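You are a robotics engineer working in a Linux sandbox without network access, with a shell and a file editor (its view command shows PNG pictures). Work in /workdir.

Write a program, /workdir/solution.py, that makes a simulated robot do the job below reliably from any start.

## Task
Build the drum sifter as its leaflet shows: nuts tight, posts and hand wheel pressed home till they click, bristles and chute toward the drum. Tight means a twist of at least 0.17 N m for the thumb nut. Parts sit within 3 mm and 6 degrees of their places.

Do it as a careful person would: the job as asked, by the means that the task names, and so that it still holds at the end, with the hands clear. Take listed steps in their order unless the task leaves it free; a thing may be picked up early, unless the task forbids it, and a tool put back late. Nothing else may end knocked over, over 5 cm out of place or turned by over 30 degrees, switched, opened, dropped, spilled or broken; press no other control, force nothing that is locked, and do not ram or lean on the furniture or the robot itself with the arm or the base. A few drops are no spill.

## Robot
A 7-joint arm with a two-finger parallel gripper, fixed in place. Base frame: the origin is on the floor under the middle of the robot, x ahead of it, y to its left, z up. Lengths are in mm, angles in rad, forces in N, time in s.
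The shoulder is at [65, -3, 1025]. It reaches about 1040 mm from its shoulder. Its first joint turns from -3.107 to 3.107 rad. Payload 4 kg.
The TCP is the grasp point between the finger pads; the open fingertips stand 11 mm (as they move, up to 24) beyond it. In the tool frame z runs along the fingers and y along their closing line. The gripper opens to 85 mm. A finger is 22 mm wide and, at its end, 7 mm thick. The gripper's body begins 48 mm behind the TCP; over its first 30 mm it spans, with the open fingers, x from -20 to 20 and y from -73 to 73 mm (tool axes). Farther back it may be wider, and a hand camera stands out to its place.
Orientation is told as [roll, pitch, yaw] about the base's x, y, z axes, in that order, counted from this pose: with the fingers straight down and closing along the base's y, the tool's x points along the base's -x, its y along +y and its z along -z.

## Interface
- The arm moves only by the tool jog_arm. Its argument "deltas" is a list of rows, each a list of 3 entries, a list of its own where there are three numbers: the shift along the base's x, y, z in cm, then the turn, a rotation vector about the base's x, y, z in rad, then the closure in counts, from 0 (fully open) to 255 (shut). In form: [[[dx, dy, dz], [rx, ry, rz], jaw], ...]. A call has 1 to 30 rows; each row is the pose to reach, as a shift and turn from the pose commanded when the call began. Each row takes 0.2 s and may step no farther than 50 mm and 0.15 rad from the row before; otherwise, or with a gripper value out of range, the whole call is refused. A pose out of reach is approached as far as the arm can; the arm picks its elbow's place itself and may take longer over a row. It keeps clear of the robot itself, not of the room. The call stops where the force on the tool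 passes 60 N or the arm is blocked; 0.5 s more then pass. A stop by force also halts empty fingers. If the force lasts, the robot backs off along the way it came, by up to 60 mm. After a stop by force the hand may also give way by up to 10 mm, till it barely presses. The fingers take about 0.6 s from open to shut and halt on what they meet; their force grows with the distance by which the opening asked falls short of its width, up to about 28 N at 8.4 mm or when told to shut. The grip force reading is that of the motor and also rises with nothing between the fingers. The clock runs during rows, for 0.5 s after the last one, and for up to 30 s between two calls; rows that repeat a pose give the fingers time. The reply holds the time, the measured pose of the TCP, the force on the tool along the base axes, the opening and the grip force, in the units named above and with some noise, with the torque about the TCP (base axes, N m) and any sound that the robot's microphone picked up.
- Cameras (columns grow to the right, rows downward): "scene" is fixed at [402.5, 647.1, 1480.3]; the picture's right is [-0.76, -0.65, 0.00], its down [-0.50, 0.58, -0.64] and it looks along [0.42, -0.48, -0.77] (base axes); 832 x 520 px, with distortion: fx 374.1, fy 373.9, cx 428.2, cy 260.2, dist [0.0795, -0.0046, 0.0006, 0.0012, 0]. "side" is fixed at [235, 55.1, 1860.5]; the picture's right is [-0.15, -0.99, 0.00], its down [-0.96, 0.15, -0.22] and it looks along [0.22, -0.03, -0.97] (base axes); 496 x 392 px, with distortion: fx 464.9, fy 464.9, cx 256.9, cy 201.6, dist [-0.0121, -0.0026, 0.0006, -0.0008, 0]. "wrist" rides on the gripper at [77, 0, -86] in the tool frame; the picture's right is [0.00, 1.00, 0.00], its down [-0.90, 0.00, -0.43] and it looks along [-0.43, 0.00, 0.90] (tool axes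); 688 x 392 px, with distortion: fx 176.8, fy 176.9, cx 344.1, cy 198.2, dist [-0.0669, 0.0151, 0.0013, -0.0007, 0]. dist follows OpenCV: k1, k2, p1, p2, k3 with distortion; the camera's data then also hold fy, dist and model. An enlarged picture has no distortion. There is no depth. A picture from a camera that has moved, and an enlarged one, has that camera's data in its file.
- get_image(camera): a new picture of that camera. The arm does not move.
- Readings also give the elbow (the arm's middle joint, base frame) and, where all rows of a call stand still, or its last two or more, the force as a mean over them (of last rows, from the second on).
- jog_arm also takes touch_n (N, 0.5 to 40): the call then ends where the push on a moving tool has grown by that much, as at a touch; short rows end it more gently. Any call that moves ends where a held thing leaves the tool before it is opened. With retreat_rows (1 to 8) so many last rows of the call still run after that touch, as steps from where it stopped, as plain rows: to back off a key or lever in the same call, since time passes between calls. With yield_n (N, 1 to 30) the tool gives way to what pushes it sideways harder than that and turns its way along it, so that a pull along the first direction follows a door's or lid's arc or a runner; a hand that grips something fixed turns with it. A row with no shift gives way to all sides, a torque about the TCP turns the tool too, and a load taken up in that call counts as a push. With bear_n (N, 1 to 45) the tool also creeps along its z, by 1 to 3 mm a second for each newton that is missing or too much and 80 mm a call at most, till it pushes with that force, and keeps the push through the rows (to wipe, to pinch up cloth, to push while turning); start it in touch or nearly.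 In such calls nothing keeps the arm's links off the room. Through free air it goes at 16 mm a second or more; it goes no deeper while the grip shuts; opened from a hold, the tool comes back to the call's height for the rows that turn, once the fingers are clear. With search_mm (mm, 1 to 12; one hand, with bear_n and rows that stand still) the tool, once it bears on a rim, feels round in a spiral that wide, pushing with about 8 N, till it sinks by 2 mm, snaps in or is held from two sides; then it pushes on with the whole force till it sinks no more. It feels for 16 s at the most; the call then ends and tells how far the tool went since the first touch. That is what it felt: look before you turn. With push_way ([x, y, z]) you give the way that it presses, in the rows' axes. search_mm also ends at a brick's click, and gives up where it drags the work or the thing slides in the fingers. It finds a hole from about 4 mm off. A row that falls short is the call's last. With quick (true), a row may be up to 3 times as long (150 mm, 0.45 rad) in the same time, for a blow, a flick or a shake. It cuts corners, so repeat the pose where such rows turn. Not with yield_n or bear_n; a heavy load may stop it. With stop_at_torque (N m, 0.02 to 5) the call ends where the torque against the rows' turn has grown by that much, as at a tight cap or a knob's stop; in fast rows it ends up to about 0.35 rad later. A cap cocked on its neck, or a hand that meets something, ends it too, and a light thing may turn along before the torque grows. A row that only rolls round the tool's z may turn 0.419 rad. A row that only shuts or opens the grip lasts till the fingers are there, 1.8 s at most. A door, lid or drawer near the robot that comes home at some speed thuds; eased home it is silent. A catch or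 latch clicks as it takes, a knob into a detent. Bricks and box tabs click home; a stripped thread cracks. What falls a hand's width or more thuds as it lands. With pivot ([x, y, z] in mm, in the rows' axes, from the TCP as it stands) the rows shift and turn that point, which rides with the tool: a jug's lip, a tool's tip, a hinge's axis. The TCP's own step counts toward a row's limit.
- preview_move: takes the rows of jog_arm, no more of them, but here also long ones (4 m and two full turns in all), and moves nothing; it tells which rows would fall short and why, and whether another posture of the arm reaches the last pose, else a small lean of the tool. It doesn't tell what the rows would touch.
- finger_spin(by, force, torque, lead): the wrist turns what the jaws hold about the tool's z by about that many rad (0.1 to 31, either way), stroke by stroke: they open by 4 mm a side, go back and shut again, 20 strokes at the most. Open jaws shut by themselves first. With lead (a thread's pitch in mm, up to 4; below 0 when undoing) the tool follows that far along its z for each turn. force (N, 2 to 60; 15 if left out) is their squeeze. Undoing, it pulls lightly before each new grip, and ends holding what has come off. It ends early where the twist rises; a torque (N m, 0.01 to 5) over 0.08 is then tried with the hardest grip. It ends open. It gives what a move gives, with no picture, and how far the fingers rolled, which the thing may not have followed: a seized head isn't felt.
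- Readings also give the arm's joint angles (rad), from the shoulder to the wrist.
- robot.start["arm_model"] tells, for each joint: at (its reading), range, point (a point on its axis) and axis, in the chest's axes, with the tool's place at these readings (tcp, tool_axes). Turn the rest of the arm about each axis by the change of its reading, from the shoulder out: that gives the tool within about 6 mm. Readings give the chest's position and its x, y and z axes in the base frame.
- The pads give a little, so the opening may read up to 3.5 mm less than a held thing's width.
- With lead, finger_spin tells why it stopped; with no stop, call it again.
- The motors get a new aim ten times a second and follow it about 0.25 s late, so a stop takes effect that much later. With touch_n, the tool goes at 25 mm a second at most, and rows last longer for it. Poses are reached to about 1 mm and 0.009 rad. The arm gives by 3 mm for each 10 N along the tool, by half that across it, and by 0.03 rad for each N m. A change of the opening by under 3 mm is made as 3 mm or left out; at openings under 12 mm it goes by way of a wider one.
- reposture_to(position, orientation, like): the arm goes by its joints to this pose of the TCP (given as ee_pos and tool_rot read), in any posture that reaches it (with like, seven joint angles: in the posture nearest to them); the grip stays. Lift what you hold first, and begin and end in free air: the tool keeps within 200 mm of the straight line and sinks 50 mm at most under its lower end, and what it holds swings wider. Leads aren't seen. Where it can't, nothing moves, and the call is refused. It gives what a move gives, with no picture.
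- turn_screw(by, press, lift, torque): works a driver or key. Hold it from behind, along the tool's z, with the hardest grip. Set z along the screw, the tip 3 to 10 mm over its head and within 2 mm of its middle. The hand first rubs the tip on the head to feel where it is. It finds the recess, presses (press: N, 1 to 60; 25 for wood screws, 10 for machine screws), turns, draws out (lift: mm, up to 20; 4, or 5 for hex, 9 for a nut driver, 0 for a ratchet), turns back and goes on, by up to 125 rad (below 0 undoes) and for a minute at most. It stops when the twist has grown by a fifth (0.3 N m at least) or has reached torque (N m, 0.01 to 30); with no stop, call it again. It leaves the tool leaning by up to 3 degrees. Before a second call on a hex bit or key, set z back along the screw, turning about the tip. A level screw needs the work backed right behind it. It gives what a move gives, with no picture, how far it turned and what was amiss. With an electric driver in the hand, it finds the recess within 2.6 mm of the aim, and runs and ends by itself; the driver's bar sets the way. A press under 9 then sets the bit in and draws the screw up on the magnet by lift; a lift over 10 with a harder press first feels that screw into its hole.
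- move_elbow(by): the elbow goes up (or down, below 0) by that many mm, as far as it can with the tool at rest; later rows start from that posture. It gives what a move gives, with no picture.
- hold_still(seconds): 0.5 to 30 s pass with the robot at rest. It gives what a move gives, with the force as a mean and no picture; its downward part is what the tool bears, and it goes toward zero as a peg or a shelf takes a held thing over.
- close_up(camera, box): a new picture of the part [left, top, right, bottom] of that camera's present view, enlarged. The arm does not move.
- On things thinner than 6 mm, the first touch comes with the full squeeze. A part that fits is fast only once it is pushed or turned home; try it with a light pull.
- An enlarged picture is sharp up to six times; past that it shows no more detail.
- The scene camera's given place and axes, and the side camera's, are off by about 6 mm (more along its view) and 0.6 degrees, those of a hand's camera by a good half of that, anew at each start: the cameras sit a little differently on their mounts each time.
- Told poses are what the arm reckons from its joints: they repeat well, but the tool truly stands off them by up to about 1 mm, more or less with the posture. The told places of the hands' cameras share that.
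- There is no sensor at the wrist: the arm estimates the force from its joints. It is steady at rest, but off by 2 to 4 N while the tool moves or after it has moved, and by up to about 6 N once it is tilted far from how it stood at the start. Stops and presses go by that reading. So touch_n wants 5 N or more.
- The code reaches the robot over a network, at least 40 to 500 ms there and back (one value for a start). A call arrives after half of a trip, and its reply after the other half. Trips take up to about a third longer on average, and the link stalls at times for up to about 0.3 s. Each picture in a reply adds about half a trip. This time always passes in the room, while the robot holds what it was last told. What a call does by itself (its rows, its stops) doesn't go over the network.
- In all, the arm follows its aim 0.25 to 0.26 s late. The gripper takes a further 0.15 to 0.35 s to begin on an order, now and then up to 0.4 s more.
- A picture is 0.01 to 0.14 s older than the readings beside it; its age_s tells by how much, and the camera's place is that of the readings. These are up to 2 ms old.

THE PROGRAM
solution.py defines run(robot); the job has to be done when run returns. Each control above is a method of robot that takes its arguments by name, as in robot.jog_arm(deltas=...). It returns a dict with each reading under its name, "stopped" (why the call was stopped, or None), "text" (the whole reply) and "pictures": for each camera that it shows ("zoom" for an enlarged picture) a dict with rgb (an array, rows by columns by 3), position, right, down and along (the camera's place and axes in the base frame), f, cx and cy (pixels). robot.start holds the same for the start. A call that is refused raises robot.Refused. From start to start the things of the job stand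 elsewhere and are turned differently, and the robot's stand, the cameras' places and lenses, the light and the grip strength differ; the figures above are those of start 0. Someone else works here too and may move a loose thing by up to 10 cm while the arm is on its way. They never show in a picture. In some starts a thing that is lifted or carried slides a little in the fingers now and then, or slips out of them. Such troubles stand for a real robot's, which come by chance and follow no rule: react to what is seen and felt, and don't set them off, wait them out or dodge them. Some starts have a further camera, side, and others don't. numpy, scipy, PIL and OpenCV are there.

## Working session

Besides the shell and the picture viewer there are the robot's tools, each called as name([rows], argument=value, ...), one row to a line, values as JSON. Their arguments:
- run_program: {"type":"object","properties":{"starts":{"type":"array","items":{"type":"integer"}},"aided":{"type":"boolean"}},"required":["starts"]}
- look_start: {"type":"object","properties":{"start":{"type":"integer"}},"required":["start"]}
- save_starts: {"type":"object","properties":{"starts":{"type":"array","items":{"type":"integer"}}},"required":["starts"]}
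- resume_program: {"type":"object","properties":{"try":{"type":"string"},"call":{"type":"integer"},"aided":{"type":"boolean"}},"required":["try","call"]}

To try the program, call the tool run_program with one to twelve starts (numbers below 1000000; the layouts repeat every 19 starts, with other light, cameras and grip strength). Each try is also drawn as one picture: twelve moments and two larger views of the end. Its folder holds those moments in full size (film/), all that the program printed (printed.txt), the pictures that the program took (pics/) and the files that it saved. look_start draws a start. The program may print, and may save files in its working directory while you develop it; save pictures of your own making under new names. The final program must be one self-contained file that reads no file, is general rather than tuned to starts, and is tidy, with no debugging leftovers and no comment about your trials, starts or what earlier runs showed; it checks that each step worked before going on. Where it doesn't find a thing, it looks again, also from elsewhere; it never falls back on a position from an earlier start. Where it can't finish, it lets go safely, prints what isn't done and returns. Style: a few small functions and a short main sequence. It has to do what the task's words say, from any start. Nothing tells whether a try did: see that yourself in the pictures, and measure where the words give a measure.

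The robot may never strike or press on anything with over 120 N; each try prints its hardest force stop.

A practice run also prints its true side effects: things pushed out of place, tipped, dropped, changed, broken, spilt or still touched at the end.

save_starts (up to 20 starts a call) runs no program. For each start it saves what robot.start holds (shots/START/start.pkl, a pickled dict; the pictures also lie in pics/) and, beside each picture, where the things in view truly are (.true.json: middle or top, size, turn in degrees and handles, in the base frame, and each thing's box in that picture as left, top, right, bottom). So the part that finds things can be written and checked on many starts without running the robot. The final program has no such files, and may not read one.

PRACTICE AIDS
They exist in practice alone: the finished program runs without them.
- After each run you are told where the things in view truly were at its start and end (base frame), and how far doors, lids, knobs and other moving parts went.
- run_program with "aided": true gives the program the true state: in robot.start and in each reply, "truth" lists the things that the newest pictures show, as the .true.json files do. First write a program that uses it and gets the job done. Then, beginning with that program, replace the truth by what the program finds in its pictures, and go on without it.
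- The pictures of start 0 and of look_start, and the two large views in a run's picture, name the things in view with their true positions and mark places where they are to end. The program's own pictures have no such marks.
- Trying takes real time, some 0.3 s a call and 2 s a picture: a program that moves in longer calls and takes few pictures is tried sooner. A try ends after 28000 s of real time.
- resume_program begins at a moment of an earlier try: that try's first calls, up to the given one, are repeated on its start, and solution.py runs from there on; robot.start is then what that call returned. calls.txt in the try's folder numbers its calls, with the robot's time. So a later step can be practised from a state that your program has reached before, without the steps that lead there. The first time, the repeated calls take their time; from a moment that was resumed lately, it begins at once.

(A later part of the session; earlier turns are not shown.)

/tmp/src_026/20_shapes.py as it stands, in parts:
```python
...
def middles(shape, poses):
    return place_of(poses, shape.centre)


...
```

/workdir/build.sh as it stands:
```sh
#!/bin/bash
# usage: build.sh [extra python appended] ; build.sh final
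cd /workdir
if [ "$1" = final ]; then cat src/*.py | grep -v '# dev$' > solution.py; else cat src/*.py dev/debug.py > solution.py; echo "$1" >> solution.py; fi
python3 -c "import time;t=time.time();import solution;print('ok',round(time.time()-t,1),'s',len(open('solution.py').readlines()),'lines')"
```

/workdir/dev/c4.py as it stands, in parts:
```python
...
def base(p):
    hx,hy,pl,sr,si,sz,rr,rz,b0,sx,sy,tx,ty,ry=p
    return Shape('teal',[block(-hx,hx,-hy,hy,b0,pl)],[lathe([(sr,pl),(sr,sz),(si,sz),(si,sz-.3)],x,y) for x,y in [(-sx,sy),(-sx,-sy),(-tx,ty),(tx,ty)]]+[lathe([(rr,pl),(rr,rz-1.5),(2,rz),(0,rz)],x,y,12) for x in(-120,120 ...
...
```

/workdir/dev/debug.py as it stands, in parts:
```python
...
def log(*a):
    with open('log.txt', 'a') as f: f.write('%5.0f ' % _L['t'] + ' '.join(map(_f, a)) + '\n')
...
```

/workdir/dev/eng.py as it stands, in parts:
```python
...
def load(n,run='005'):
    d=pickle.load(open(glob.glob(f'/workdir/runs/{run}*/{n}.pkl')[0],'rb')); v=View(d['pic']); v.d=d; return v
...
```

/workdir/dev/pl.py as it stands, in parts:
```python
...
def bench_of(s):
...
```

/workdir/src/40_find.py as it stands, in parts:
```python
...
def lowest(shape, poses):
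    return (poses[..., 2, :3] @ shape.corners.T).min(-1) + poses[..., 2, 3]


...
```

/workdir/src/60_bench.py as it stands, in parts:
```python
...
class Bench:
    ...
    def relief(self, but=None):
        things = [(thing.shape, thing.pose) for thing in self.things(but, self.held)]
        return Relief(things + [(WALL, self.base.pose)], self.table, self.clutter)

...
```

```bash
cd /workdir; cat src/70_plan.py src/80_job.py
```

```text
# ---------------------------------------------------------------- the kit, and ways to take its parts

Grip = namedtuple('Grip', 'tool width cost')
Plan = namedtuple('Plan', 'cost pose grip skew aim')
SKEWS = about(shift(z=18), nudge(np.outer([0, -0.25, 0.25], np.eye(6)[3])))  # of the hand at a part; closing rights the part
SETTINGS = np.concatenate([RESTS, about(steps_about('z', 4), turn(x=0.26))])  # from the last ones it tips upright


def grips(centre, yaw, width, depths, cost=0, lean=np.eye(4)):
    """Tool poses at a part: pads on both sides of centre, the tips so deep past it, at all angles about the pads' axis."""
    frames = product(shift(*centre) @ turn(z=yaw) @ lean @ steps_about('y', 24) @ DOWN, steps_about('z', 2))
    return [Grip(frame @ shift(z=depth - fingertip(width)), width, cost + 2 * k)
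            for frame in frames for k, depth in enumerate(depths)]


def wall_grips(half_length):
    return [grip for centre, yaw in [((0, 47.7, 22), 0), ((half_length - 2.3, 0, 22), -pi / 2)]
            for grip in grips(centre, yaw, 3, (10,), lean=turn(x=-0.133))]


def fits_hand(shape, grip):
    """Whether only the pads touch the part."""
    points, boxes = apply(inv(grip.tool), shape.cloud)[:, None], hand_boxes(grip.width + 2)
    return not ((points > boxes[:, ::2]) & (points < boxes[:, 1::2])).all(2).any()


class Kind:
    """A kind of part: its places on the base, the turns that leave it alike, its grips, its way in and its overhang."""

    def __init__(self, name, shape, places, twins, grips, entry, way=-UP, overhang=None):
        self.name, self.shape, self.places, self.twins = name, shape, places, twins
        self.entry, self.way, self.overhang = entry, way, overhang
        self.grips = [grip for grip in grips if fits_hand(shape, grip)]


class Part(Thing):
    def __init__(self, kind, place):
        super().__init__(kind.shape)
        self.kind, self.place = kind, place


HALVES, ROUND = steps_about('z', 2), steps_about('z', 24)
KIT = [
    Kind('long pan', LONG_PAN, [shift(-36, 0, PLATE)], HALVES, wall_grips(62), 20),
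    Kind('short pan', SHORT_PAN, [shift(70, 0, PLATE)], HALVES, wall_grips(30), 20),
    Kind('stand', STAND, [shift(x, 0, PLATE) for x in (120, -120)], HALVES,
         grips((0, 0, 80), pi / 2, 18, (12, 6)) + [grip for z in (70, 45, 20) for grip in grips((0, 0, z), 0, 80, (6, 0, -3), 10)], 136),
    Kind('drum', DRUM, [shift(z=112)], steps_about('x', 48), grips((90.5, 0, 0), 0, 8, (13, 9), lean=turn(y=0.1))
         + grips((-90.5, 0, 0), 0, 8, (13, 9), 3, turn(y=-0.1)), 22),
    Kind('keeper', KEEPER, [shift(x, 0, 118) for x in (120, -120)], about(shift(z=6), product(HALVES, RESTS[:2])),
         [grip for y in (0, -24, 24) for grip in grips((0, y, 6), pi / 2, 18, (2.5, 0, -2), abs(y))]
         + grips((0, 0, 6), 0, 80, (2.5, 0, -2), 10)
         + [grip for y in (0, -24, 24) for grip in grips((0, y, 6), pi / 2, 12, (4, 0), 20 + abs(y), turn(x=pi / 2))], 35),
    Kind('nut', NUT, [shift(x, y, 130) for x, y in RODS], ROUND, grips((0, 0, 10), 0, 23, (5, 2.5, 0.5)), 23),
    Kind('wheel', WHEEL, [shift(141, 0, 112) @ turn(y=pi / 2)], ROUND, grips((0, 0, 16), 0, 48, (8, 5, 2)), 31,
         np.array([-1.0, 0, 0])),
    Kind('post', POST, [shift(x, y, PLATE) for x, y in SOCKETS], ROUND,
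         grips((0, 0, 110), 0, 14, (20, 12, 4)) + grips((0, 0, 80), 0, 14, (0, -2.5), 10)
         + [grip for z in (15, 40, 60, 125) for grip in grips((0, 0, z), 0, 14, (4, 1), abs(z - 72))], 28),
    Kind('brush', BRUSH, [shift(0, 68, 156)], about(shift(z=9), steps_about('y', 2)),
         [grip for x in (0, -24, 24) for grip in grips((x, 0, 9), 0, 18, (-3.7,), abs(x) / 6)]
         + [grip for x in (-67.5, 67.5) for grip in grips((x, 0, 9), 0, 18, (5, 2), 12)], 22, overhang=(0, -1, 0)),
    Kind('hopper', HOPPER, [shift(-108, 0, 166)], np.eye(4)[None],
         grips((0, 0, 26), pi / 2, 56, (12, 6)) + grips((0, 0, 26), 0, 58, (12, 6), 12), 22, overhang=(1, 0, 0))]


def reach_costs(bench, relief, poses, grips, gap, rise):
    """The cost of each grip at each of the part's poses."""
    tools = product(poses, [grip.tool for grip in grips])
    widths = np.tile([grip.width for grip in grips], len(poses))
    lean = np.arccos(-tools[:, 2, 2].clip(-1, 1))
    costs = 8 * lean ** 2 + BAN * (lean > 1.07)
    costs += np.maximum(bench.awkward(tools), bench.awkward(within_reach(shift(z=rise) @ tools)))
    for width in set(widths[costs < BAN]):
        chosen = (widths == width) & (costs < BAN)
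        points = np.concatenate([hand(min(width + 2 * gap, OPEN)).cloud, hand(width).cloud[:400]])
        costs[chosen] += relief.crowding(tools[chosen], points)
    return costs.reshape(len(poses), -1)


def places(bench, part):
    """The poses in which the part is in its place, and no cost for any of them."""
    return bench.base.pose @ part.place @ part.kind.twins, 0


def parking(bench, part):
    """Poses at rest on the clear spot, and costs that favour the upright and the uncrowded."""
    poses = product(ROUND, SETTINGS)
    poses[:, :3, 3] = np.c_[bench.spot[:2] - middles(part.shape, poses)[:, :2], bench.table - lowest(part.shape, poses)]
    upright = (poses[:, 2, :3] @ part.kind.twins[:, :3, 2].T).max(1)
    crowding = bench.relief(part).crowding(shift(z=5) @ poses, part.shape.cloud[::4])
    return poses, (240 * (1 - upright) + crowding)[:, None]


def plan(bench, part, aim, grips, whim):
    """The best grip to take the part from where it is to one of the aim's poses; a whim varies the choice."""
    relief, poses, (goals, extra) = bench.relief(part), part.pose @ part.kind.twins, aim(bench, part)
    own = np.array([grip.cost for grip in grips])
    taking = np.concatenate([reach_costs(bench, relief, poses, [grip._replace(tool=grip.tool @ skew) for grip in grips], 6, 80)
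                             + (200 + 40 * own) * norm(rotvec(skew)) for skew in SKEWS])
    taking += whim * RANDOM.random(taking.shape)
    leaving = reach_costs(bench, relief, goals, grips, 3.5, part.kind.entry) + extra
    costs = taking.min(0) + leaving.min(0) + own
    best = costs.argmin()
    skew, twin = divmod(taking[:, best].argmin(), len(poses))
    log_plan(part, costs[best], grips[best], poses[twin], goals[leaving[:, best].argmin()], skew)  # dev
    return Plan(costs[best], poses[twin], grips[best], SKEWS[skew], aim)


def best_goal(bench, aim):
    """Of the aim's poses, the best one for the part as it is held; None if there is no room for the hand."""
    part = bench.held
    goals, extra = aim(bench, part)
    costs = reach_costs(bench, bench.relief(part), goals, [Grip(inv(bench.hold), bench.span, 0)], 3.5, part.kind.entry) + extra
    log('goal', costs.min())  # dev
    return goals[costs.argmin()] if costs.min() < BAN else None


def fitting_grips(part):
    """Nuts are turned about the tool's axis, and the wide grip would catch a keeper's stand."""
    suits = {NUT: lambda grip: grip.tool[2, 2] < -0.99, KEEPER: lambda grip: grip.width < 40}.get(part.shape, bool)
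    return list(filter(suits, part.kind.grips))


# ---------------------------------------------------------------- handling a part

def holding(bench):
    return abs(bench.arm.width - bench.span + 1) < 4 and bench.arm.width > 1.5 and 'left' not in bench.arm.stopped


def pick(bench, part, move):
    """Checks from right above that the part is still there, and grips it."""
    arm, shape, bench.move = bench.arm, part.shape, move
    arm.grip(bench.span + 12)
    if not bench.travel(shift(z=60) @ move.pose @ move.grip.tool @ move.skew @ shift(z=-25)):
        return False
    view = bench.glance(part, part.middle, shape.radius + 35)
    pose = refine(shape, move.pose, [view], [1.5, 1.5, 1, 0, 0, 1 / shape.radius], reaches=(10, 6, 3, 2))
    log_found(part, [(pose, support(shape, pose, [view], 0.6))], [view], 'hover')  # dev
    if support(shape, pose, [view], 0.6) < 0.28:
        return False
    part.pose, tool = pose, pose @ move.grip.tool @ move.skew
    if arm.slide(tool @ shift(z=-25), 15, touch_n=10) and arm.slide(tool, 5, touch_n=8):
        arm.grip(0)
        if holding(bench):
            bench.held, bench.hold = part, move.skew @ shift(y=-place_of(inv(arm.pose) @ tool)[1]) @ inv(arm.pose) @ pose
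            return True
    for side in (-1, 1):  # something may be in a finger's way there
        x, y = (place_of(arm.pose, (0, side * (bench.span / 2 + 9), 20))[:2] - Relief.CORNER).astype(int)
        bench.clutter[y - 4:y + 5, x - 4:x + 5] += 40
    release(bench, 12)
    return False


def release(bench, gap=7):
    """Opens a little and backs off. A part that has slipped out is reckoned to lie below."""
    arm, part = bench.arm, bench.held
    if part:
        part.pose, bench.held = arm.pose @ bench.hold, None
        if not holding(bench):
            part.pose = shift(z=bench.table - lowest(part.shape, part.pose)) @ part.pose
            log('LOST', part.kind.name, part.pose)  # dev
    arm.grip(bench.span + gap)
    arm.follow([*line(arm.pose, arm.pose @ shift(z=-30), 10), shift(z=20) @ arm.pose @ shift(z=-30)])


def measure_hold(bench):
    """Measures how the part sits in the fingers; true where the picture leaves no doubt."""
    part, tool = bench.held, bench.arm.pose
    view = bench.glance(part, middles(part.shape, tool @ bench.hold), part.shape.radius + 25)
    pose, score = find_held(part.shape, part.pose, view, tool @ shift(z=fingertip(bench.span) - 8), rotvec(bench.move.skew))
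    if score > 0.12:
        bench.hold = inv(tool) @ pose
    return score > 0.42


def present(bench):
    """Holds the part low over the clear spot, ready to be set down, and measures it against the bare table."""
    arm, shape = bench.arm, bench.held.shape
    for _ in range(3):
        goal = best_goal(bench, parking)
        if goal is None:
            goal = shift(*bench.spot) @ DOWN @ bench.hold
            goal = shift(z=bench.table - lowest(shape, goal)) @ goal
        target = goal @ inv(bench.hold)
        arrived = bench.travel(shift(z=35) @ target)
        if not holding(bench):
            return
        measure_hold(bench)
        if arrived and norm(rotvec(target @ bench.hold @ inv(goal))) < 0.15:
            arm.slide(shift(z=20) @ goal @ inv(bench.hold), 8)
            return


def align(bench):
    """Brings the held part before its place, by pictures of both. Returns the tool's target, if it gets there."""
    arm, part, off = bench.arm, bench.held, np.inf
    back = shift(*-bench.base.pose[:3, :3] @ part.kind.way * part.kind.entry)
    for attempt in range(5):
        if off > 2:
            goal = best_goal(bench, places) if holding(bench) else None
            if goal is None or not bench.travel(shift(z=15) @ back @ goal @ inv(bench.hold)):
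                return None
            place, target = inv(bench.base.pose) @ goal, goal @ inv(bench.hold)
        if not holding(bench):
            return None
        base = bench.track_base((place_of(arm.pose) + middles(part.shape, target @ bench.hold)) / 2)
        if base is None and not attempt:
            bench.locate_base()
            continue
        sure = measure_hold(bench)
        change = inv(target) @ (bench.base.pose if base is None else base) @ place @ inv(bench.hold)
        target, off = target @ change, max(norm(place_of(change)) / 2.5, norm(rotvec(change)) / 0.04)
        log('change', change)  # dev
        if off > 2 and not sure:
            present(bench)
        elif off <= 2 and arm.slide(back @ target, 8) and attempt and off < 1:
            return target
    return target if off <= 2 else None


def advance(arm, target, way, force, step=2.5):
    """Goes on along the way till it touches; tells how far short of the target it is."""
    arm.slide(shift(*way * 4) @ target, step, touch_n=force)
    log('short', (place_of(target) - place_of(arm.pose)) @ way)  # dev
    return (place_of(target) - place_of(arm.pose)) @ way


def lay(bench, target, way, slack=2.5):
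    """Brings the part to within a slack of the target; where it catches, feels for the way on."""
    arm = bench.arm
    for spiral in (2.5, 4, 0):
        if advance(arm, target, way, 6, 2) < (slack if spiral else max(slack, 6.5)):
            return True
        if spiral and holding(bench):
            arm.feel(way, 8, spiral)
            target = shift(*way * ((place_of(target) - place_of(arm.pose)) @ way)) @ arm.pose
    return False


def click(bench, target, way):
    """Presses the part home, ever harder, till it clicks."""
    arm, clicks = bench.arm, bench.arm.clicks
    if not lay(bench, target, way, 7):
        return False
    for _ in range(10):
        if arm.clicks == clicks and (place_of(arm.pose) - place_of(target)) @ way < 7:
            arm.slide(shift(*way * 2.5) @ arm.pose, 1)
    bench.held.mounted = arm.clicks > clicks
    return True


def screw(bench, target, way):
    """Sets the nut on its thread and spins it tight."""
    arm, nut = bench.arm, bench.held
    if not lay(bench, target, way, 9):
        return False
    station = [*place_of(arm.pose)[:2], (bench.base.pose @ nut.place)[2, 3] + 6 + fingertip(bench.span)]
    bench.held, nut.pose = None, bench.base.pose @ nut.place
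    for _ in range(7):
        arm.note(arm.robot.finger_spin(by=21, force=20, torque=0.25, lead=1))
        nut.mounted = 'twist' in arm.stopped
        if nut.mounted:
            break
        arm.grip(bench.span + 10)
        arm.raise_elbow()
        arm.slide(shift(*station - place_of(arm.pose)) @ arm.pose, 3, touch_n=6)
    return True


FASTENED = {NUT: screw, WHEEL: click, POST: click}


def fit_in(bench, short):
    """Puts the held part in its place; short is how far it has to go if it is part of the way in already."""
    arm, part = bench.arm, bench.held
    way = bench.base.pose[:3, :3] @ part.kind.way
    for attempt in range(3):
        target = align(bench) if attempt or short is None else shift(*way * short) @ arm.pose
        if target is None or part.shape is NUT and bench.hold[2, 2] > -0.99:
            return False
        if FASTENED.get(part.shape, lay)(bench, target, way):
            if part.kind.overhang:  # with the pins against the back of its holes, it can't sag
                arm.slide(shift(*bench.base.pose[:3, :3] @ part.kind.overhang * 2.5 + 1.5 * way) @ arm.pose, 0.6)
            return True
        arm.slide(shift(*-way * part.kind.entry) @ target, 5, touch_n=8)
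        if holding(bench):
            present(bench)
    return False


def park(bench):
    """Sets the held part down on the clear spot, or failing that right below."""
    present(bench)
    if holding(bench):
        drop = lowest(bench.held.shape, bench.arm.pose @ bench.hold) - bench.table
        advance(bench.arm, shift(z=-3 - drop) @ bench.arm.pose, -UP, 5, 1.5)


# ---------------------------------------------------------------- the job

def offset(bench, part):
    """How far the part is from its place: across its way in, short along it, and by angle."""
    poses = inv(bench.base.pose) @ part.pose @ part.kind.twins
    axis = {NUT: 2, POST: 2, WHEEL: 2, DRUM: 0}.get(part.shape)
    angles = norm(rotvec(inv(part.place) @ poses), axis=1) if axis is None else np.arccos(
        (poses[:, :3, axis] @ part.place[:3, axis]).clip(-1, 1))
    error = middles(part.shape, part.place) - middles(part.shape, poses[angles.argmin()])
    short = error @ part.kind.way
    return norm(error - short * part.kind.way), short, angles.min()


def choose_move(bench, part, attempt, started):
    """Straight to the part's place, or first to the clear spot where that is much easier."""
    direct = plan(bench, part, places, fitting_grips(part), attempt)
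    parked = attempt and norm(part.middle[:2] - bench.spot[:2]) < 50
    if direct.cost < (BAN if started or parked else 45):
        return direct
    detour = plan(bench, part, parking, part.kind.grips, attempt)
    return detour if detour.cost + 30 < direct.cost else direct


def handle(bench, part, attempt):
    """Checks whether the part is in its place; if not, takes it there or a step on the way."""
    across, short, angle = offset(bench, part)
    bench.spot = part.middle if bench.spot is None else bench.spot
    log('offset', part.kind.name, across, short, angle)  # dev
    if TRUTH and across < 9: log_truth(bench.arm.robot)  # dev
    slack = 2.7 if part.shape in (LONG_PAN, SHORT_PAN) else 4.5  # the others are centred by pins or slots
    part.mounted = part.shape not in FASTENED and across < slack and -6 < short < 3 and angle < 0.07 + attempt / 400
    if part.mounted:
        return
    started = part.shape in FASTENED and across < 4 and short < part.kind.entry and angle < 0.2
    move = choose_move(bench, part, attempt, started)
    if move.cost > BAN or started and move.aim is parking or not pick(bench, part, move):
        return
    if not started:
        bench.arm.slide(shift(z=35) @ bench.arm.pose, 8)
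    placed = holding(bench) and move.aim is places and fit_in(bench, short if started else None)
    if holding(bench) and not placed:
        park(bench)
    release(bench)


def install(bench, part):
    """Keeps at one part till it is seen, heard or felt to be in its place."""
    for attempt in range(14):
        try:
            if not bench.locate(part):
                return False
            handle(bench, part, attempt)
        except bench.arm.robot.Refused as refusal:
            print('Refused:', refusal)
            if bench.held:
                park(bench)
            release(bench)
        if part.mounted:
            part.pose = bench.base.pose @ part.place
            return True
    return False


def survey(bench):
    """Finds the base and the parts, the largest first."""
    for _ in range(3):
        pictures = bench.sweep()
        if bench.find_base(pictures):
            bench.parts = [Part(kind, place) for kind in KIT for place in kind.places]
            bench.find_parts(pictures, sorted(bench.parts, key=lambda part: -part.shape.radius * (part.shape is not POST)))
            keep_survey(bench, pictures)  # dev
            return True
    return False


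def run(robot):
    bench = Bench(Arm(robot))
    if not survey(bench):
        print('Not done: the base was not found.')
        return
    if LIMIT == 0: return finish_log(bench)  # dev
    for part in bench.parts:
        if skipped(bench, part): continue  # dev
        log('==== PART', part.kind.name, part.place); note_time()  # dev
        if not install(bench, part):
            print(f'Not done: the {part.kind.name} and all after it.')
            break
    bench.arm.slide(shift(z=1050 - bench.arm.pose[2, 3]) @ bench.arm.pose, 40)
    finish_log(bench)  # dev
```

```bash
cd /workdir; cat src/20_shapes.py; cat dev/pa.py; diff /tmp/src_026/60_bench.py src/60_bench.py
```

```text
# ---------------------------------------------------------------- shapes: each loft is a stack of rings

def lathe(profile, x=0, y=0, sides=24):
    a = np.arange(sides) * 2 * pi / sides
    return np.array([np.c_[x + r * np.cos(a), y + r * np.sin(a), np.full(sides, z)] for r, z in profile])


def tub(profile, x=0, y=0):
    """Rounded rectangles: half length, half width, corner radius, height."""
    arc = np.linspace(0, 1, 5 if any(row[2] for row in profile) else 1)
    corners = [(1, 1), (-1, 1), (-1, -1), (1, -1)]
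    return np.array([[(x + sx * (hx - r) + r * np.cos(a), y + sy * (hy - r) + r * np.sin(a), z)
                      for k, (sx, sy) in enumerate(corners) for a in (k + arc) * pi / 2] for hx, hy, r, z in profile])


def block(x0, x1, y0, y1, z0, z1):
    hx, hy = (x1 - x0) / 2, (y1 - y0) / 2
    return tub([(0, 0, 0, z0), (hx, hy, 0, z0), (hx, hy, 0, z1), (0, 0, 0, z1)], x0 + hx, y0 + hy)


def bore(x, y, radius, bottom, top):
    """The two mouths of a hole along z."""
    return [lathe([(radius + 0.1, top), (radius, top), (radius, top - 0.3)], x, y, 16),
            lathe([(radius, bottom + 0.3), (radius, bottom), (radius + 0.1, bottom)], x, y, 16)]


def quads_of(loft):
    following = np.roll(loft, -1, 1)
    return np.stack([loft[:-1], following[:-1], following[1:], loft[1:]], 2)


def areas(quads):
    """Outward normals, as long as the quads are large."""
    return np.cross(quads[..., 2, :] - quads[..., 0, :], quads[..., 3, :] - quads[..., 1, :]) / 2


def folds(loft):
    """Where two quads meet: both ends and both normals."""
    n = unit(areas(quads_of(loft)))
    return np.concatenate([np.stack([loft[1:-1], np.roll(loft, -1, 1)[1:-1], n[:-1], n[1:]], 2).reshape(-1, 4, 3),
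                           np.stack([loft[:-1], loft[1:], np.roll(n, 1, 1), n], 2).reshape(-1, 4, 3)])


def scatter(lofts, count):
    """Random points on the surface, and the normals there."""
    quads = np.concatenate([quads_of(loft).reshape(-1, 4, 3) for loft in lofts])
    size = norm(areas(quads), axis=1)
    q = quads[RANDOM.choice(len(quads), count, p=size / size.sum())]
    s, t = RANDOM.random((2, count, 1))
    return (1 - t) * ((1 - s) * q[:, 0] + s * q[:, 1]) + t * ((1 - s) * q[:, 3] + s * q[:, 2]), unit(areas(q))


class Shape:
    """A rigid shape. Painted lofts have its colour, bare ones only show edges, dull ones only take up room.

    A shiny shape has its colour only where it faces up. One that tips may lie on any of its sides.
    Edges within the telltale box, which tell more about the pose than the others do, count several times.
    """

    def __init__(self, colour, painted, bare=(), dull=(), tips=True, shiny=False, telltale=(0,) * 6):
        self.colour, self.tips, self.least_up = colour, tips, 0.7 if shiny else -2
        lofts = [*painted, *bare, *dull]
        self.quads = np.concatenate([quads_of(loft).reshape(-1, 4, 3) for loft in lofts])
        self.walls = self.quads[norm(areas(self.quads), axis=1) > 100]
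        self.paint, self.paint_normal = np.hstack([scatter([loft], 60) for loft in painted]) if shiny else scatter(painted, 80)
        self.patch = 15 if shiny else np.ptp(self.paint, axis=0).max()
        self._sample_edges(painted, bare, telltale)
        corners = self.quads.reshape(-1, 3)
        self.centre = (corners.min(0) + corners.max(0)) / 2
        self.radius = norm(corners - self.centre, axis=1).max()
        self.corners = np.unique(corners.round(1), axis=0)
        skin = scatter(lofts, int(min(norm(areas(self.quads), axis=1).sum() / 25, 3000)))[0]
        self.cloud = np.concatenate([skin, self.corners, self.edge[self.sharp]])

    def _sample_edges(self, painted, bare, box):
        """Points along the folds, with their direction and the normals of the two faces that meet there."""
        coloured = np.concatenate([folds(loft) for loft in painted])
        rows = np.concatenate([coloured] + [folds(loft) for loft in bare])
        length, flat = norm(rows[:, 1] - rows[:, 0], axis=1), (rows[:, 2] * rows[:, 3]).sum(1)
        counts = np.ceil(length / max(2, np.ptp(self.quads) / 50)).astype(int) * (length > 0.5) * (abs(flat) < 0.9999)
        index = np.arange(len(rows)).repeat(counts)
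        share = np.concatenate([(np.arange(n) + 0.5) / n for n in counts if n])[:, None]
        points = (1 - share) * rows[index, 0] + share * rows[index, 1]
        repeats = 1 + 3 * ((points > box[::2]) & (points < box[1::2])).all(1)
        self.edge, index = points.repeat(repeats, 0), index.repeat(repeats)
        self.tangent, self.normals = unit(rows[index, 1] - rows[index, 0]), rows[index, 2:]
        self.sharp, self.painted = flat[index] < 0.8, index < len(coloured)
        chance = np.where(self.sharp, 1, 0.4) / repeats.repeat(repeats)
        self.few = RANDOM.choice(len(chance), 160, p=chance / chance.sum())


def middles(shape, poses):
    return place_of(poses, shape.centre)


def pan_shape(colour, hx):
    return Shape(colour, [tub([(0, 0, 0, 0), (hx - 4, 46, 6, 0), (hx, 50, 6, 30), (hx - 2.5, 47.5, 3.5, 30),
                               (hx - 6.2, 43.8, 3.5, 2.5), (0, 0, 0, 2.5)])])


def stand_shape():
    outline = [(-40, 0), (40, 0), (40, 100), (7.5, 100), (4.5, 97), (4.5, 90),
               (-4.5, 90), (-4.5, 97), (-7.5, 100), (-40, 100)]
    slab = np.array([[(x, k * y, 50 + k * (z - 50)) for y, z in outline]
                     for x, k in [(-9, 0), (-9, 1), (9, 1), (9, 0)]])
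    return Shape('blue', [slab], bore(0, -27, 4, 0, 100) + bore(0, 27, 4, 0, 100), telltale=(-10, 10, -8, 8, -1, 101))


def drum_shape():
    """The axle lies along x, with its long end ahead."""
    def along_x(profile, sides=24):
        return apply(turn(y=pi / 2), lathe(profile, sides=sides))
    rings = [along_x([(47, a + 1), (47, a), (52, a), (52, a + 12), (47, a + 12), (47, a + 11)], 48) for a in (-75, 63)]
    axle = [along_x([(0, -136), (4, -136), (4, -78)]), along_x([(4, 78), (4, 158), (2.5, 160), (0, 160)])]
    collars = [along_x([(4, a - 3), (8, a - 3), (8, a + 3), (4, a + 3)]) for a in (-106, 106, 138)]
    return Shape('red', rings, axle + collars, [along_x([(49, -63), (49, 63)])], telltale=(134, 161, -9, 9, -9, 9))


def hopper_shape():
    box = tub([(25.5, 26.5, 2.5, -2), (28, 29, 5, -2), (28, 29, 5, 39), (25.5, 26.5, 2.5, 39), (25.5, 26.5, 2.5, 5)])
    chute = apply(shift(0, 0, -10) @ turn(y=pi / 4), block(0, 34, -14, 14, -7, 7))
    return Shape('yellow', [box, block(-23, -1, -72, 72, -10, -3)],
                 bore(-12, -60, 5, -10, -3) + bore(-12, 60, 5, -10, -3), [chute])


PLATE, ROD_TIP = 18, 142.5
RODS = [(x, y) for x in (-120, 120) for y in (-27, 27)]
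SOCKETS = [(-120, 60), (-120, -60), (-60, 68), (60, 68)]
FRAMES = [(-36, 61), (70, 29)]
BASE = Shape('teal', [block(-149.5, 149.5, -84.25, 84.25, 0, PLATE)],
             [lathe([(11, PLATE), (11, 34), (7.25, 34), (7.25, 33.7)], x, y) for x, y in SOCKETS]
             + [lathe([(3, PLATE), (3, ROD_TIP - 1.5), (2, ROD_TIP), (0, ROD_TIP)], x, y, 12) for x, y in RODS]
             + [tub([(hx + 2, 51, 0, PLATE), (hx + 2, 51, 0, 23), (hx, 49, 0, 23), (hx, 49, 0, PLATE)], x) for x, hx in FRAMES],
             tips=False)
LONG_PAN, SHORT_PAN = pan_shape('brown', 62), pan_shape('pink', 30)
STAND, DRUM, HOPPER = stand_shape(), drum_shape(), hopper_shape()
KEEPER = Shape('white', [block(-9, 9, -40, 40, 0, 12)], bore(0, -27, 4, 0, 12) + bore(0, 27, 4, 0, 12))
NUT = Shape('yellow', [lathe([(3.2, 0.3), (3.2, 0), (6.5, 0), (6.5, 5), (11.6, 5), (11.6, 15), (3.2, 15), (3.2, 14.7)])])
WHEEL = Shape('black', [lathe([(0, 0), (9, 0), (9, 7), (22, 7), (24, 9), (24, 23), (22, 25), (0, 25)])])
POST = Shape('grey', [lathe([(7, 137.4), (7, 138), (4, 138), (4, 146.5), (2, 150), (0, 150)]),
                      lathe([(0, 0), (7, 0), (7, 137.4)])], shiny=True, telltale=(-8, 8, -8, 8, 136, 151))
BRUSH = Shape('black', [block(-55, 55, -35, -9, 6.5, 11.5)],
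              [block(-74, 74, -9, 9, 0, 18)] + bore(-60, 0, 4.7, 0, 18) + bore(60, 0, 4.7, 0, 18))
SHEET = tub([(0, 0, 0, 0), *[(210, 0.5, 0, z) for z in np.linspace(0, 297, 16)], (0, 0, 0, 297)])
LEAFLET = Shape('white', [apply(turn(x=-pi / 6), SHEET)], dull=[block(-212, 212, 3, 200, 0, 1)], tips=False)
from pl import *
class Fake:
    def straighten(s): pass
    def follow(s,poses): s.rows=poses; return True
ims=[]
for L in map(int,sys.argv[1:]):
    b=bench_of(L); b.arm=a=Fake(); im=np.full((420,740,3),255,'u1'); Tb=inv(b.base.pose)
    px=lambda p:tuple((np.array([370+p[0]*.68,200-p[1]*.68])).astype(int).tolist())
    cv2.rectangle(im,px((-150,-84)),px((150,84)),(150,150,0),1); cv2.line(im,px((-590,-272)),px((590,-272)),(0,0,0)); out=[]; t=time.time()
    for n,p in enumerate(b.parts):
        for k in range(3):
            m=choose_move(b,p,k,False)
            if m.cost>BAN: break
            b.held,b.move,b.hold=p,m,inv(m.grip.tool); a.width=m.grip.width; a.pose=shift(z=35)@m.pose@m.grip.tool; a.joints=[0]*6+[-posture(a.pose[None])[0,4]]
            goal=best_goal(b,m.aim); back=shift(*-b.base.pose[:3,:3]@p.kind.way*p.kind.entry) if m.aim is places else shift(z=20)
            b.travel(shift(z=15)@back@goal@inv(b.hold)); poses=Tb@a.rows@b.hold; h=lowest(p.shape,poses); pts=middles(p.shape,poses)
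            for u,v,hh in zip(pts,pts[1:],h[1:]): cv2.line(im,px(u),px(v),(0,int(max(0,200-hh*1.2)),int(min(255,hh*1.5))),1+(p.shape is POST),cv2.LINE_AA)
            cv2.putText(im,p.kind.name[:4],px(pts[0]),0,.4,(200,0,0)); st=np.diff(place_of(a.rows),axis=0)
            out.append('%s %d/%.0f%s'%(p.kind.name[:4],len(h),h.max(),'!'*int((b.awkward(a.rows)>BAN).any()))); b.held=None
            assert norm(st,axis=1).max()<49 and norm(rotvec(a.rows[1:]@inv(a.rows[:-1])),axis=1).max()<.14
            if m.aim is places: break
            T=goal
            if .9<T[2,2]<.99: T=about(shift(*middles(p.shape,T)),swing(T[:3,2],UP))@T; T=shift(z=740-lowest(p.shape,T))@T
            p.pose=T
        p.pose,p.mounted=b.base.pose@p.place,True
    print(L,' '.join(out),round(time.time()-t)); ims.append(im)
sheet(ims,2)
77c77,81
<         self.held, self.hold, self.span = None, None, 0  # the part in the hand, its pose there and its width
---
>         self.held, self.hold, self.move = None, None, None  # the part in the hand, its pose there and how it was taken
> 
>     @property
>     def span(self):
>         return self.move.grip.width if self.move else OPEN
88c92
<         return strain(poses) + BAN * (place_of(inv(self.base.pose) @ poses, (0, 0, -WRIST))[:, 1] > 210)
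---
>         return strain(poses) + BAN * (place_of(inv(self.base.pose) @ poses, (0, 0, -WRIST))[:, 1] > 175)
94a99,115
>     def lift(self, path, relief):
>         """The path raised clear of all things; with a load, no higher than that takes."""
>         heights, rows = path[:, 2, 3], np.arange(len(path))
>         needed = heights + relief.depths(path, self.bulk(), [relief.wide])[0] + (28 if self.held else 18)
>         needed[[0, -1]] = np.maximum(needed, heights)[[0, -1]]
>         ramps = needed - 28 * (abs(rows[:, None] - rows) - 1).clip(0)
>         path[:, 2, 3] = np.maximum(heights.min() if self.held else heights, ramps.max(1))
>         return within_reach(path)
> 
>     def risk(self, path):
>         """Grows with length and strain; with a load, also with its height and its nearness to the table's edge."""
>         costs = 40 + 10 * self.awkward(path)
>         if self.held:
>             shape, poses = self.held.shape, inv(self.base.pose) @ path @ self.hold
>             costs += lowest(shape, poses) ** 2 / 100 + 3 * (2 * shape.radius - 230 - middles(shape, poses)[:, 1]).clip(0)
>         return costs.sum()
> 
96,104c117,123
<         """Goes over everything to the target, coming down on it from above; false where the arm was held up."""
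<         self.arm.straighten()
<         path = route(self.arm.pose, target, self.arm.joints[6])
<         relief, heights = self.relief(), path[:, 2, 3].copy()
<         needed = heights + relief.depths(path, self.bulk(), [relief.wide])[0] + 18
<         apart = abs(np.arange(len(path))[:, None] - np.arange(len(path)))
<         path[:, 2, 3] = np.maximum(heights, (needed - 28 * (apart - 1).clip(0)).max(1))
<         stops = [self.arm.pose, *within_reach([*path, target])]
<         return self.arm.follow(np.concatenate([line(a, b, 48) for a, b in zip(stops, stops[1:])] + [stops[-1:]]))
---
>         """Goes over or round everything to the target, coming down on it from above; false where the arm was held up."""
>         arm, relief = self.arm, self.relief()
>         arm.straighten()
>         path = min((self.lift(route(arm.pose, target, arm.joints[6], bow), relief) for bow in range(80, -281, -40)), key=self.risk)
>         log_path(self, path)  # dev
>         stops = [arm.pose, path[0], *path, path[-1], *within_reach([target, target])]
>         return arm.follow(np.concatenate([line(a, b, 48) for a, b in zip(stops, stops[1:])]))
```

```bash
cd /workdir; cat >> dev/debug.py <<'E'
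def log_path(bench, path):
    if bench.held:
        poses = inv(bench.base.pose) @ path @ bench.hold
        log('path', len(path), 'h', lowest(bench.held.shape, poses).round()[::2].astype(int).tolist(), 'xy', middles(bench.held.shape, poses)[[0, len(path) // 2, -1], :2].round().astype(int).tolist())
E
./build.sh ''; cd dev; time python3 pa.py 6 13 2 0
```

```text
ok 2.1 s 1442 lines
6 long 13/156 shor 33/148 stan 21/171 stan 14/171 drum 17/170 keep 22/192 keep 16/171 nut 17/171 nut 17/170 nut 16/192 nut 22/163 nut 35/190 whee 23/129 post 21/175 post 27/196 post 21/175 post 21/175 brus 19/196 hopp 19/191 5
13 long 34/172 shor 35/153 stan 22/171 stan 13/171 drum 17/171 keep 25/192 keep 18/171 nut 24/94 nut 12/171 nut 31/171 nut 26/171 nut 42/190 whee 26/188 post 24/175 post 26/196 post 16/172 post 21/172 brus 19/196 hopp 22/192 5
2 long 20/171 shor 13/171 stan 22/171 stan 13/171 drum 17/170 keep 27/193! keep 24/97 keep 13/180 nut 15/181 nut 12/185 nut 26/185! nut 25/190 whee 27/191 post 27/173 post 28/192 post 20/181 post 24/181 brus 29/196 hopp 20/192 7
0 long 13/94 shor 32/172 stan 21/171 stan 14/171 drum 17/170 keep 23/193 keep 14/171 nut 19/171 nut 18/171 nut 19/173 nut 16/185 nut 25/110 nut 17/192 whee 22/155 post 25/187 post 24/192 post 22/172 post 15/172 brus 19/196 hopp 19/191 5
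real	0m24.935s
user	0m24.430s
sys	0m0.701s
```

View /workdir/pics/a.png

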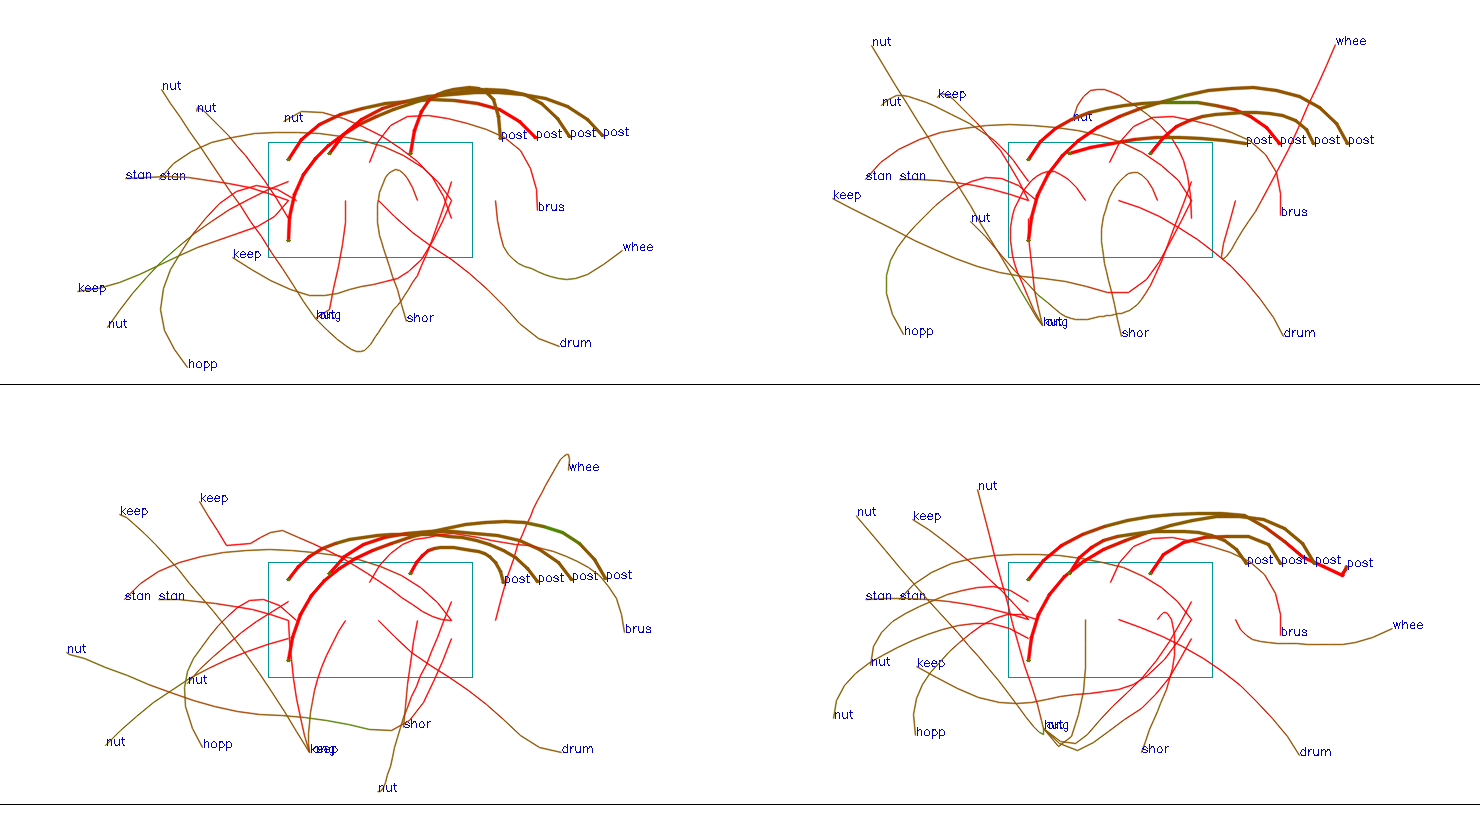

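```bash
cd /workdir/dev; cat pl.py; sed -n 1,60p ../runs/026_start101/log.txt | cut -c1-150 | head -5; ls ../runs/026_start101 | head -30
```

```text
from lib import *
def log_plan(part,cost,grip,pose,goal,skew):
    global LAST
    a,b=pose@grip.tool,goal@grip.tool
    LAST=(goal,np.degrees(np.arccos(-np.clip([a[2,2],b[2,2]],-1,1))).round().astype(int).tolist()+[grip.width,'s'*bool(skew),'up%.2f'%(goal@part.kind.twins)[:,2,2].max()])
import lib; lib.log_plan=log_plan
def bench_of(s):
    f=sorted(f for f in glob.glob('/workdir/runs/*/survey.pkl') if int(f.split('start')[1].split('/')[0])%19==s)[-1]; S=pickle.load(open(f,'rb'))
    b=Bench(None); b.base.pose,b.leaflet.pose,b.clutter=S['base'],S['leaflet'],S['clutter'].astype('f4')
    dz=740-S['base'][2,3]; b.base.pose=shift(z=dz)@b.base.pose; b.table=740
    b.parts=[Part(k,p) for k in KIT for p in k.places]
    for p,(_,T) in zip(b.parts,S['parts']):
        T=shift(z=dz)@T; t=min([t for t in truth_of(s) if NAMES[t['name']] is p.shape],key=lambda t:norm(middles(p.shape,T)-t['centre']))
        tilt=np.degrees(np.arccos((T@p.kind.twins)[:,2,2].max().clip(-1,1)))
        if p.shape is not DRUM and abs(tilt-t['tilt'])>10: T=shift(*t['centre'])@turn(z=t['yaw']*D)@turn(x=t['tilt']*D)@shift(*-p.shape.centre)
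        low=lowest(p.shape,T)
        if low<753: T=shift(z=(740 if low<745 else 749)-low)@T
        p.pose=T
    b.spot=b.parts[0].middle; return b
if __name__=='__main__':
  for s in map(int,sys.argv[1:]):
    b=bench_of(s); line='%d:'%s; t=time.time()
    for p in b.parts:
        txt=''
        for k in range(4):
            m=choose_move(b,p,k,False)
            if m.aim is places and m.cost<BAN:
                if m.cost>20 or k: txt+=' %.0f%s'%(m.cost,LAST[1] if max(LAST[1][:2])>20 or LAST[1][3] else '')
                break
            txt+=' P%.0f%s'%(m.cost,LAST[1] if max(LAST[1][:2])>20 or LAST[1][3] else '')
            if m.cost<BAN:
                T=LAST[0]
                if .9<T[2,2]<.99: T=about(shift(*middles(p.shape,T)),swing(T[:3,2],UP))@T; T=shift(z=740-lowest(p.shape,T))@T
                p.pose=T
        else: txt+=' FAIL'
        if txt: line+=' | '+p.kind.name+txt
        p.pose,p.mounted=b.base.pose@p.place,True
    print(line.replace(', ',',').replace("'",'').replace(',,up1.00',''),'t',round(time.time()-t),flush=True)
    0   . <module>/__init__ [189.8, 408.3, 1037.4] F [0.0, 0.0, 0.0] w 85.1 q [0.0, -0.0, 1.3, 1.9] 
    1   . survey/sweep [189.4, 408.3, 1065.0] F [1.4, -1.0, -0.5] w 85.1 q [-0.0, 0.0, 1.4, 1.9] 
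    7   . survey/sweep [7.1, 336.0, 1064.5] F [1.5, 1.8, -0.6] w 85.1 q [-0.1, -0.0, 1.0, -1.5] 
    9   . survey/sweep [136.7, 330.9, 1065.2] F [1.0, 1.2, 1.3] w 85.1 q [0.1, 0.0, 1.0, -1.6] 
   11   . survey/sweep [255.0, 277.9, 1065.4] F [1.0, -0.1, 0.5] w 85.1 q [0.3, 0.1, 1.0, -1.6] 
calib.pkl
calls.txt
d000.jpg
d001.jpg
d002.jpg
d003.jpg
d004.jpg
d005.jpg
d006.jpg
d007.jpg
d008.jpg
d009.jpg
d010.jpg
d011.jpg
d012.jpg
d013.jpg
d014.jpg
d015.jpg
d016.jpg
d017.jpg
d018.jpg
d019.jpg
d020.jpg
d021.jpg
d022.jpg
d023.jpg
d024.jpg
d025.jpg
d026.jpg
d027.jpg
```

```bash
cd /workdir/dev; cat > pb.py <<'E'
from pl import *
b=bench_of(int(sys.argv[1])); r=b.relief()
im=np.clip((r.wide-740)*1.4,0,255).astype('u1'); c=np.clip(b.clutter*1.4,0,255).astype('u1')
f=lambda a:cv2.resize(cv2.applyColorMap(a,cv2.COLORMAP_JET),None,fx=.45,fy=.45,interpolation=cv2.INTER_NEAREST)[::-1]
cv2.imwrite('/workdir/pics/a.png',np.hstack([f(im),f(c)]))
E
python3 pb.py 6
```

```text
(no output)
```

View /workdir/pics/a.png

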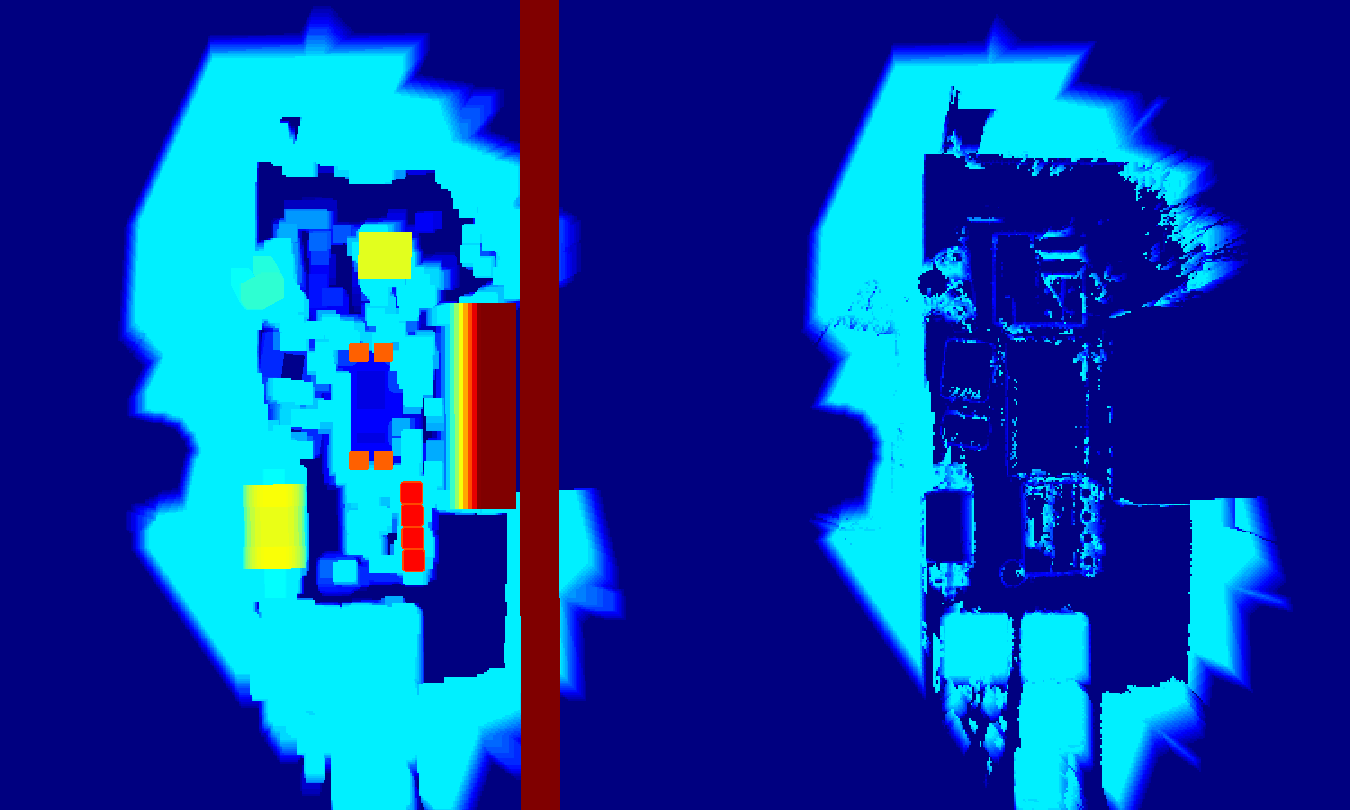

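```bash
cd /workdir; python3 - <<'E'
import json,glob,collections
c=collections.Counter()
for f in glob.glob('shots/*/pics/*.true.json'):
    d=json.load(open(f))
    for t in (d if isinstance(d,list) else d.get('things',d.get('truth',[]))): c[(t['name'],tuple(round(x/5)*5 for x in t.get('size',[])) if t['name'] not in () else 0)]+=1
n=collections.defaultdict(list)
for (a,s),k in c.items(): n[a].append((k,s))
for a in n: print(a,sum(k for k,s in n[a]),sorted(n[a])[-1][1])
E
ls shots | tr '\n' ' '
```

```text
long catch pan 117 (125, 100, 30)
short catch pan 117 (60, 100, 30)
drum stand 234 (20, 80, 100)
axle keeper 234 (20, 80, 10)
mesh drum 117 (105, 105, 295)
drum brush 117 (150, 45, 20)
feed hopper 117 (55, 145, 80)
thumb nut 468 (25, 25, 15)
hand wheel 117 (50, 50, 25)
metal post 234 (15, 15, 150)
0 1 10 100 101 102 103 104 105 106 107 108 109 11 110 111 112 113 114 115 116 117 118 119 12 13 14 15 16 17 18 2 3 4 5 6 7 8 9 
```

View /workdir/start0/pics/000_scene.png

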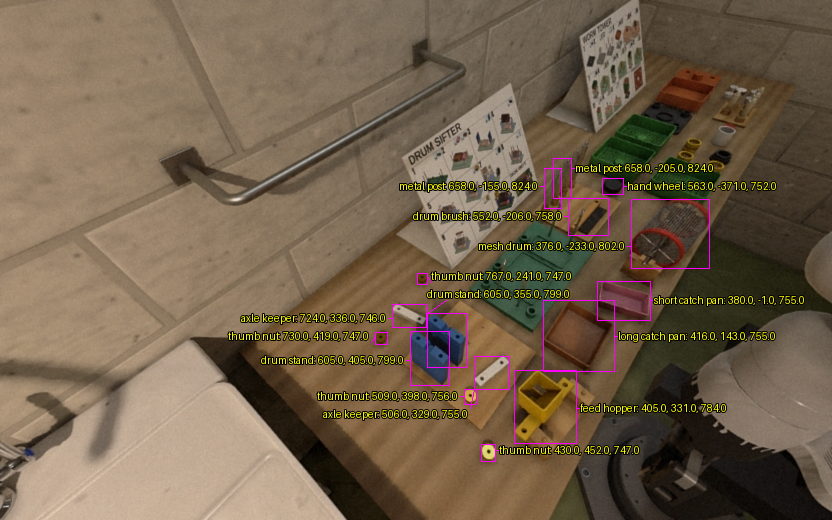

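```bash
cd /workdir; ls runs | tr '\n' ' ' | fold -w 200; echo; grep -l "" runs/*/log.txt | wc -l; grep -H "LOST" runs/*/log.txt | sed 's/runs\///; s/\/log.txt: */ /' | cut -c1-110; echo; grep -c "left" runs/02*/log.txt | grep -v ':0' | tr '\n' ' '
```

```text
002_start0 003_start0 004_start0 005_start0 006_start4 007_start16 008_start0 009_start0 010_start0 011_start0 012_start0 012_start19 013_start0 013_start1 013_start2 013_start3 013_start4 013_start5 
013_start6 013_start7 013_start8 013_start9 014_start10 014_start11 014_start12 014_start13 014_start14 014_start15 014_start16 014_start17 014_start18 015_start3 015_start5 016_start12 016_start3 016
_start5 017_start12 017_start13 017_start14 017_start15 017_start17 017_start3 017_start7 018_start1 018_start13 018_start14 018_start7 019_start1 019_start13 019_start14 019_start4 019_start6 020_sta
rt21 020_start24 020_start26 020_start27 020_start28 020_start38 021_start29 021_start30 021_start34 021_start35 021_start36 021_start37 022_start20 022_start21 022_start23 022_start27 022_start30 022
_start37 023_start39 023_start40 023_start41 023_start42 023_start49 023_start52 025_start108 025_start110 025_start39 025_start40 025_start41 025_start43 026_start101 026_start102 026_start108 026_st
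art114 026_start39 026_start40 
57
017_start3 890 LOST nut <547.4 266.6 740.5 | 0.305 -0.011 2.764>
018_start14 484 LOST brush <569.9 -135.4 740.3 | 0.002 -0.000 -1.656>
019_start14 178 LOST post <635.7 257.4 740.2 | 0.003 0.001 2.080>
019_start14 469 LOST brush <594.5 -42.4 740.6 | -0.003 -0.005 -1.633>
019_start14 516 LOST brush <546.1 -68.9 745.1 | 0.079 0.017 -1.617>
019_start4 594 LOST nut <549.8 396.0 740.1 | 0.000 -0.000 1.701>
022_start23 996 LOST nut <405.5 203.9 739.8 | 0.003 0.001 -2.621>
022_start23 1786 LOST post <453.3 205.8 739.8 | 0.000 0.009 -1.488>
022_start37 1930 LOST brush <526.7 231.6 740.1 | 0.000 0.000 -0.804>
023_start40 490 LOST keeper <297.6 360.5 752.0 | -3.139 0.072 -0.000>
023_start42 1407 LOST nut <401.7 205.8 738.4 | 0.000 0.000 -2.508>
023_start42 1996 LOST hopper <403.6 202.9 777.4 | -0.000 -0.005 -0.526>
023_start52 1688 LOST brush <570.9 -135.2 741.0 | 0.050 -0.049 -1.658>
026_start101 268 LOST stand <583.6 172.1 739.3 | 0.003 -0.006 1.575>
026_start102 1505 LOST post <398.3 198.1 739.5 | 0.024 -0.011 -1.982>
026_start108 996 LOST keeper <674.1 298.2 739.8 | -0.000 -0.003 2.907>
026_start108 1106 LOST nut <623.5 315.1 740.2 | 0.005 0.079 -0.156>
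026_start108 1252 LOST nut <339.2 144.0 754.8 | -1.783 2.586 -0.006>
026_start108 2470 LOST post <389.9 141.1 742.3 | -0.024 -0.373 0.031>
026_start39 1238 LOST nut <400.4 384.7 745.9 | 0.238 -0.855 -0.174>

runs/022_start21/log.txt:1 runs/022_start23/log.txt:2 runs/022_start37/log.txt:1 runs/023_start40/log.txt:1 runs/023_start42/log.txt:2 runs/023_start52/log.txt:1 runs/026_start101/log.txt:2 runs/026_start102/log.txt:1 runs/026_start108/log.txt:4 runs/026_start39/log.txt:1 
```

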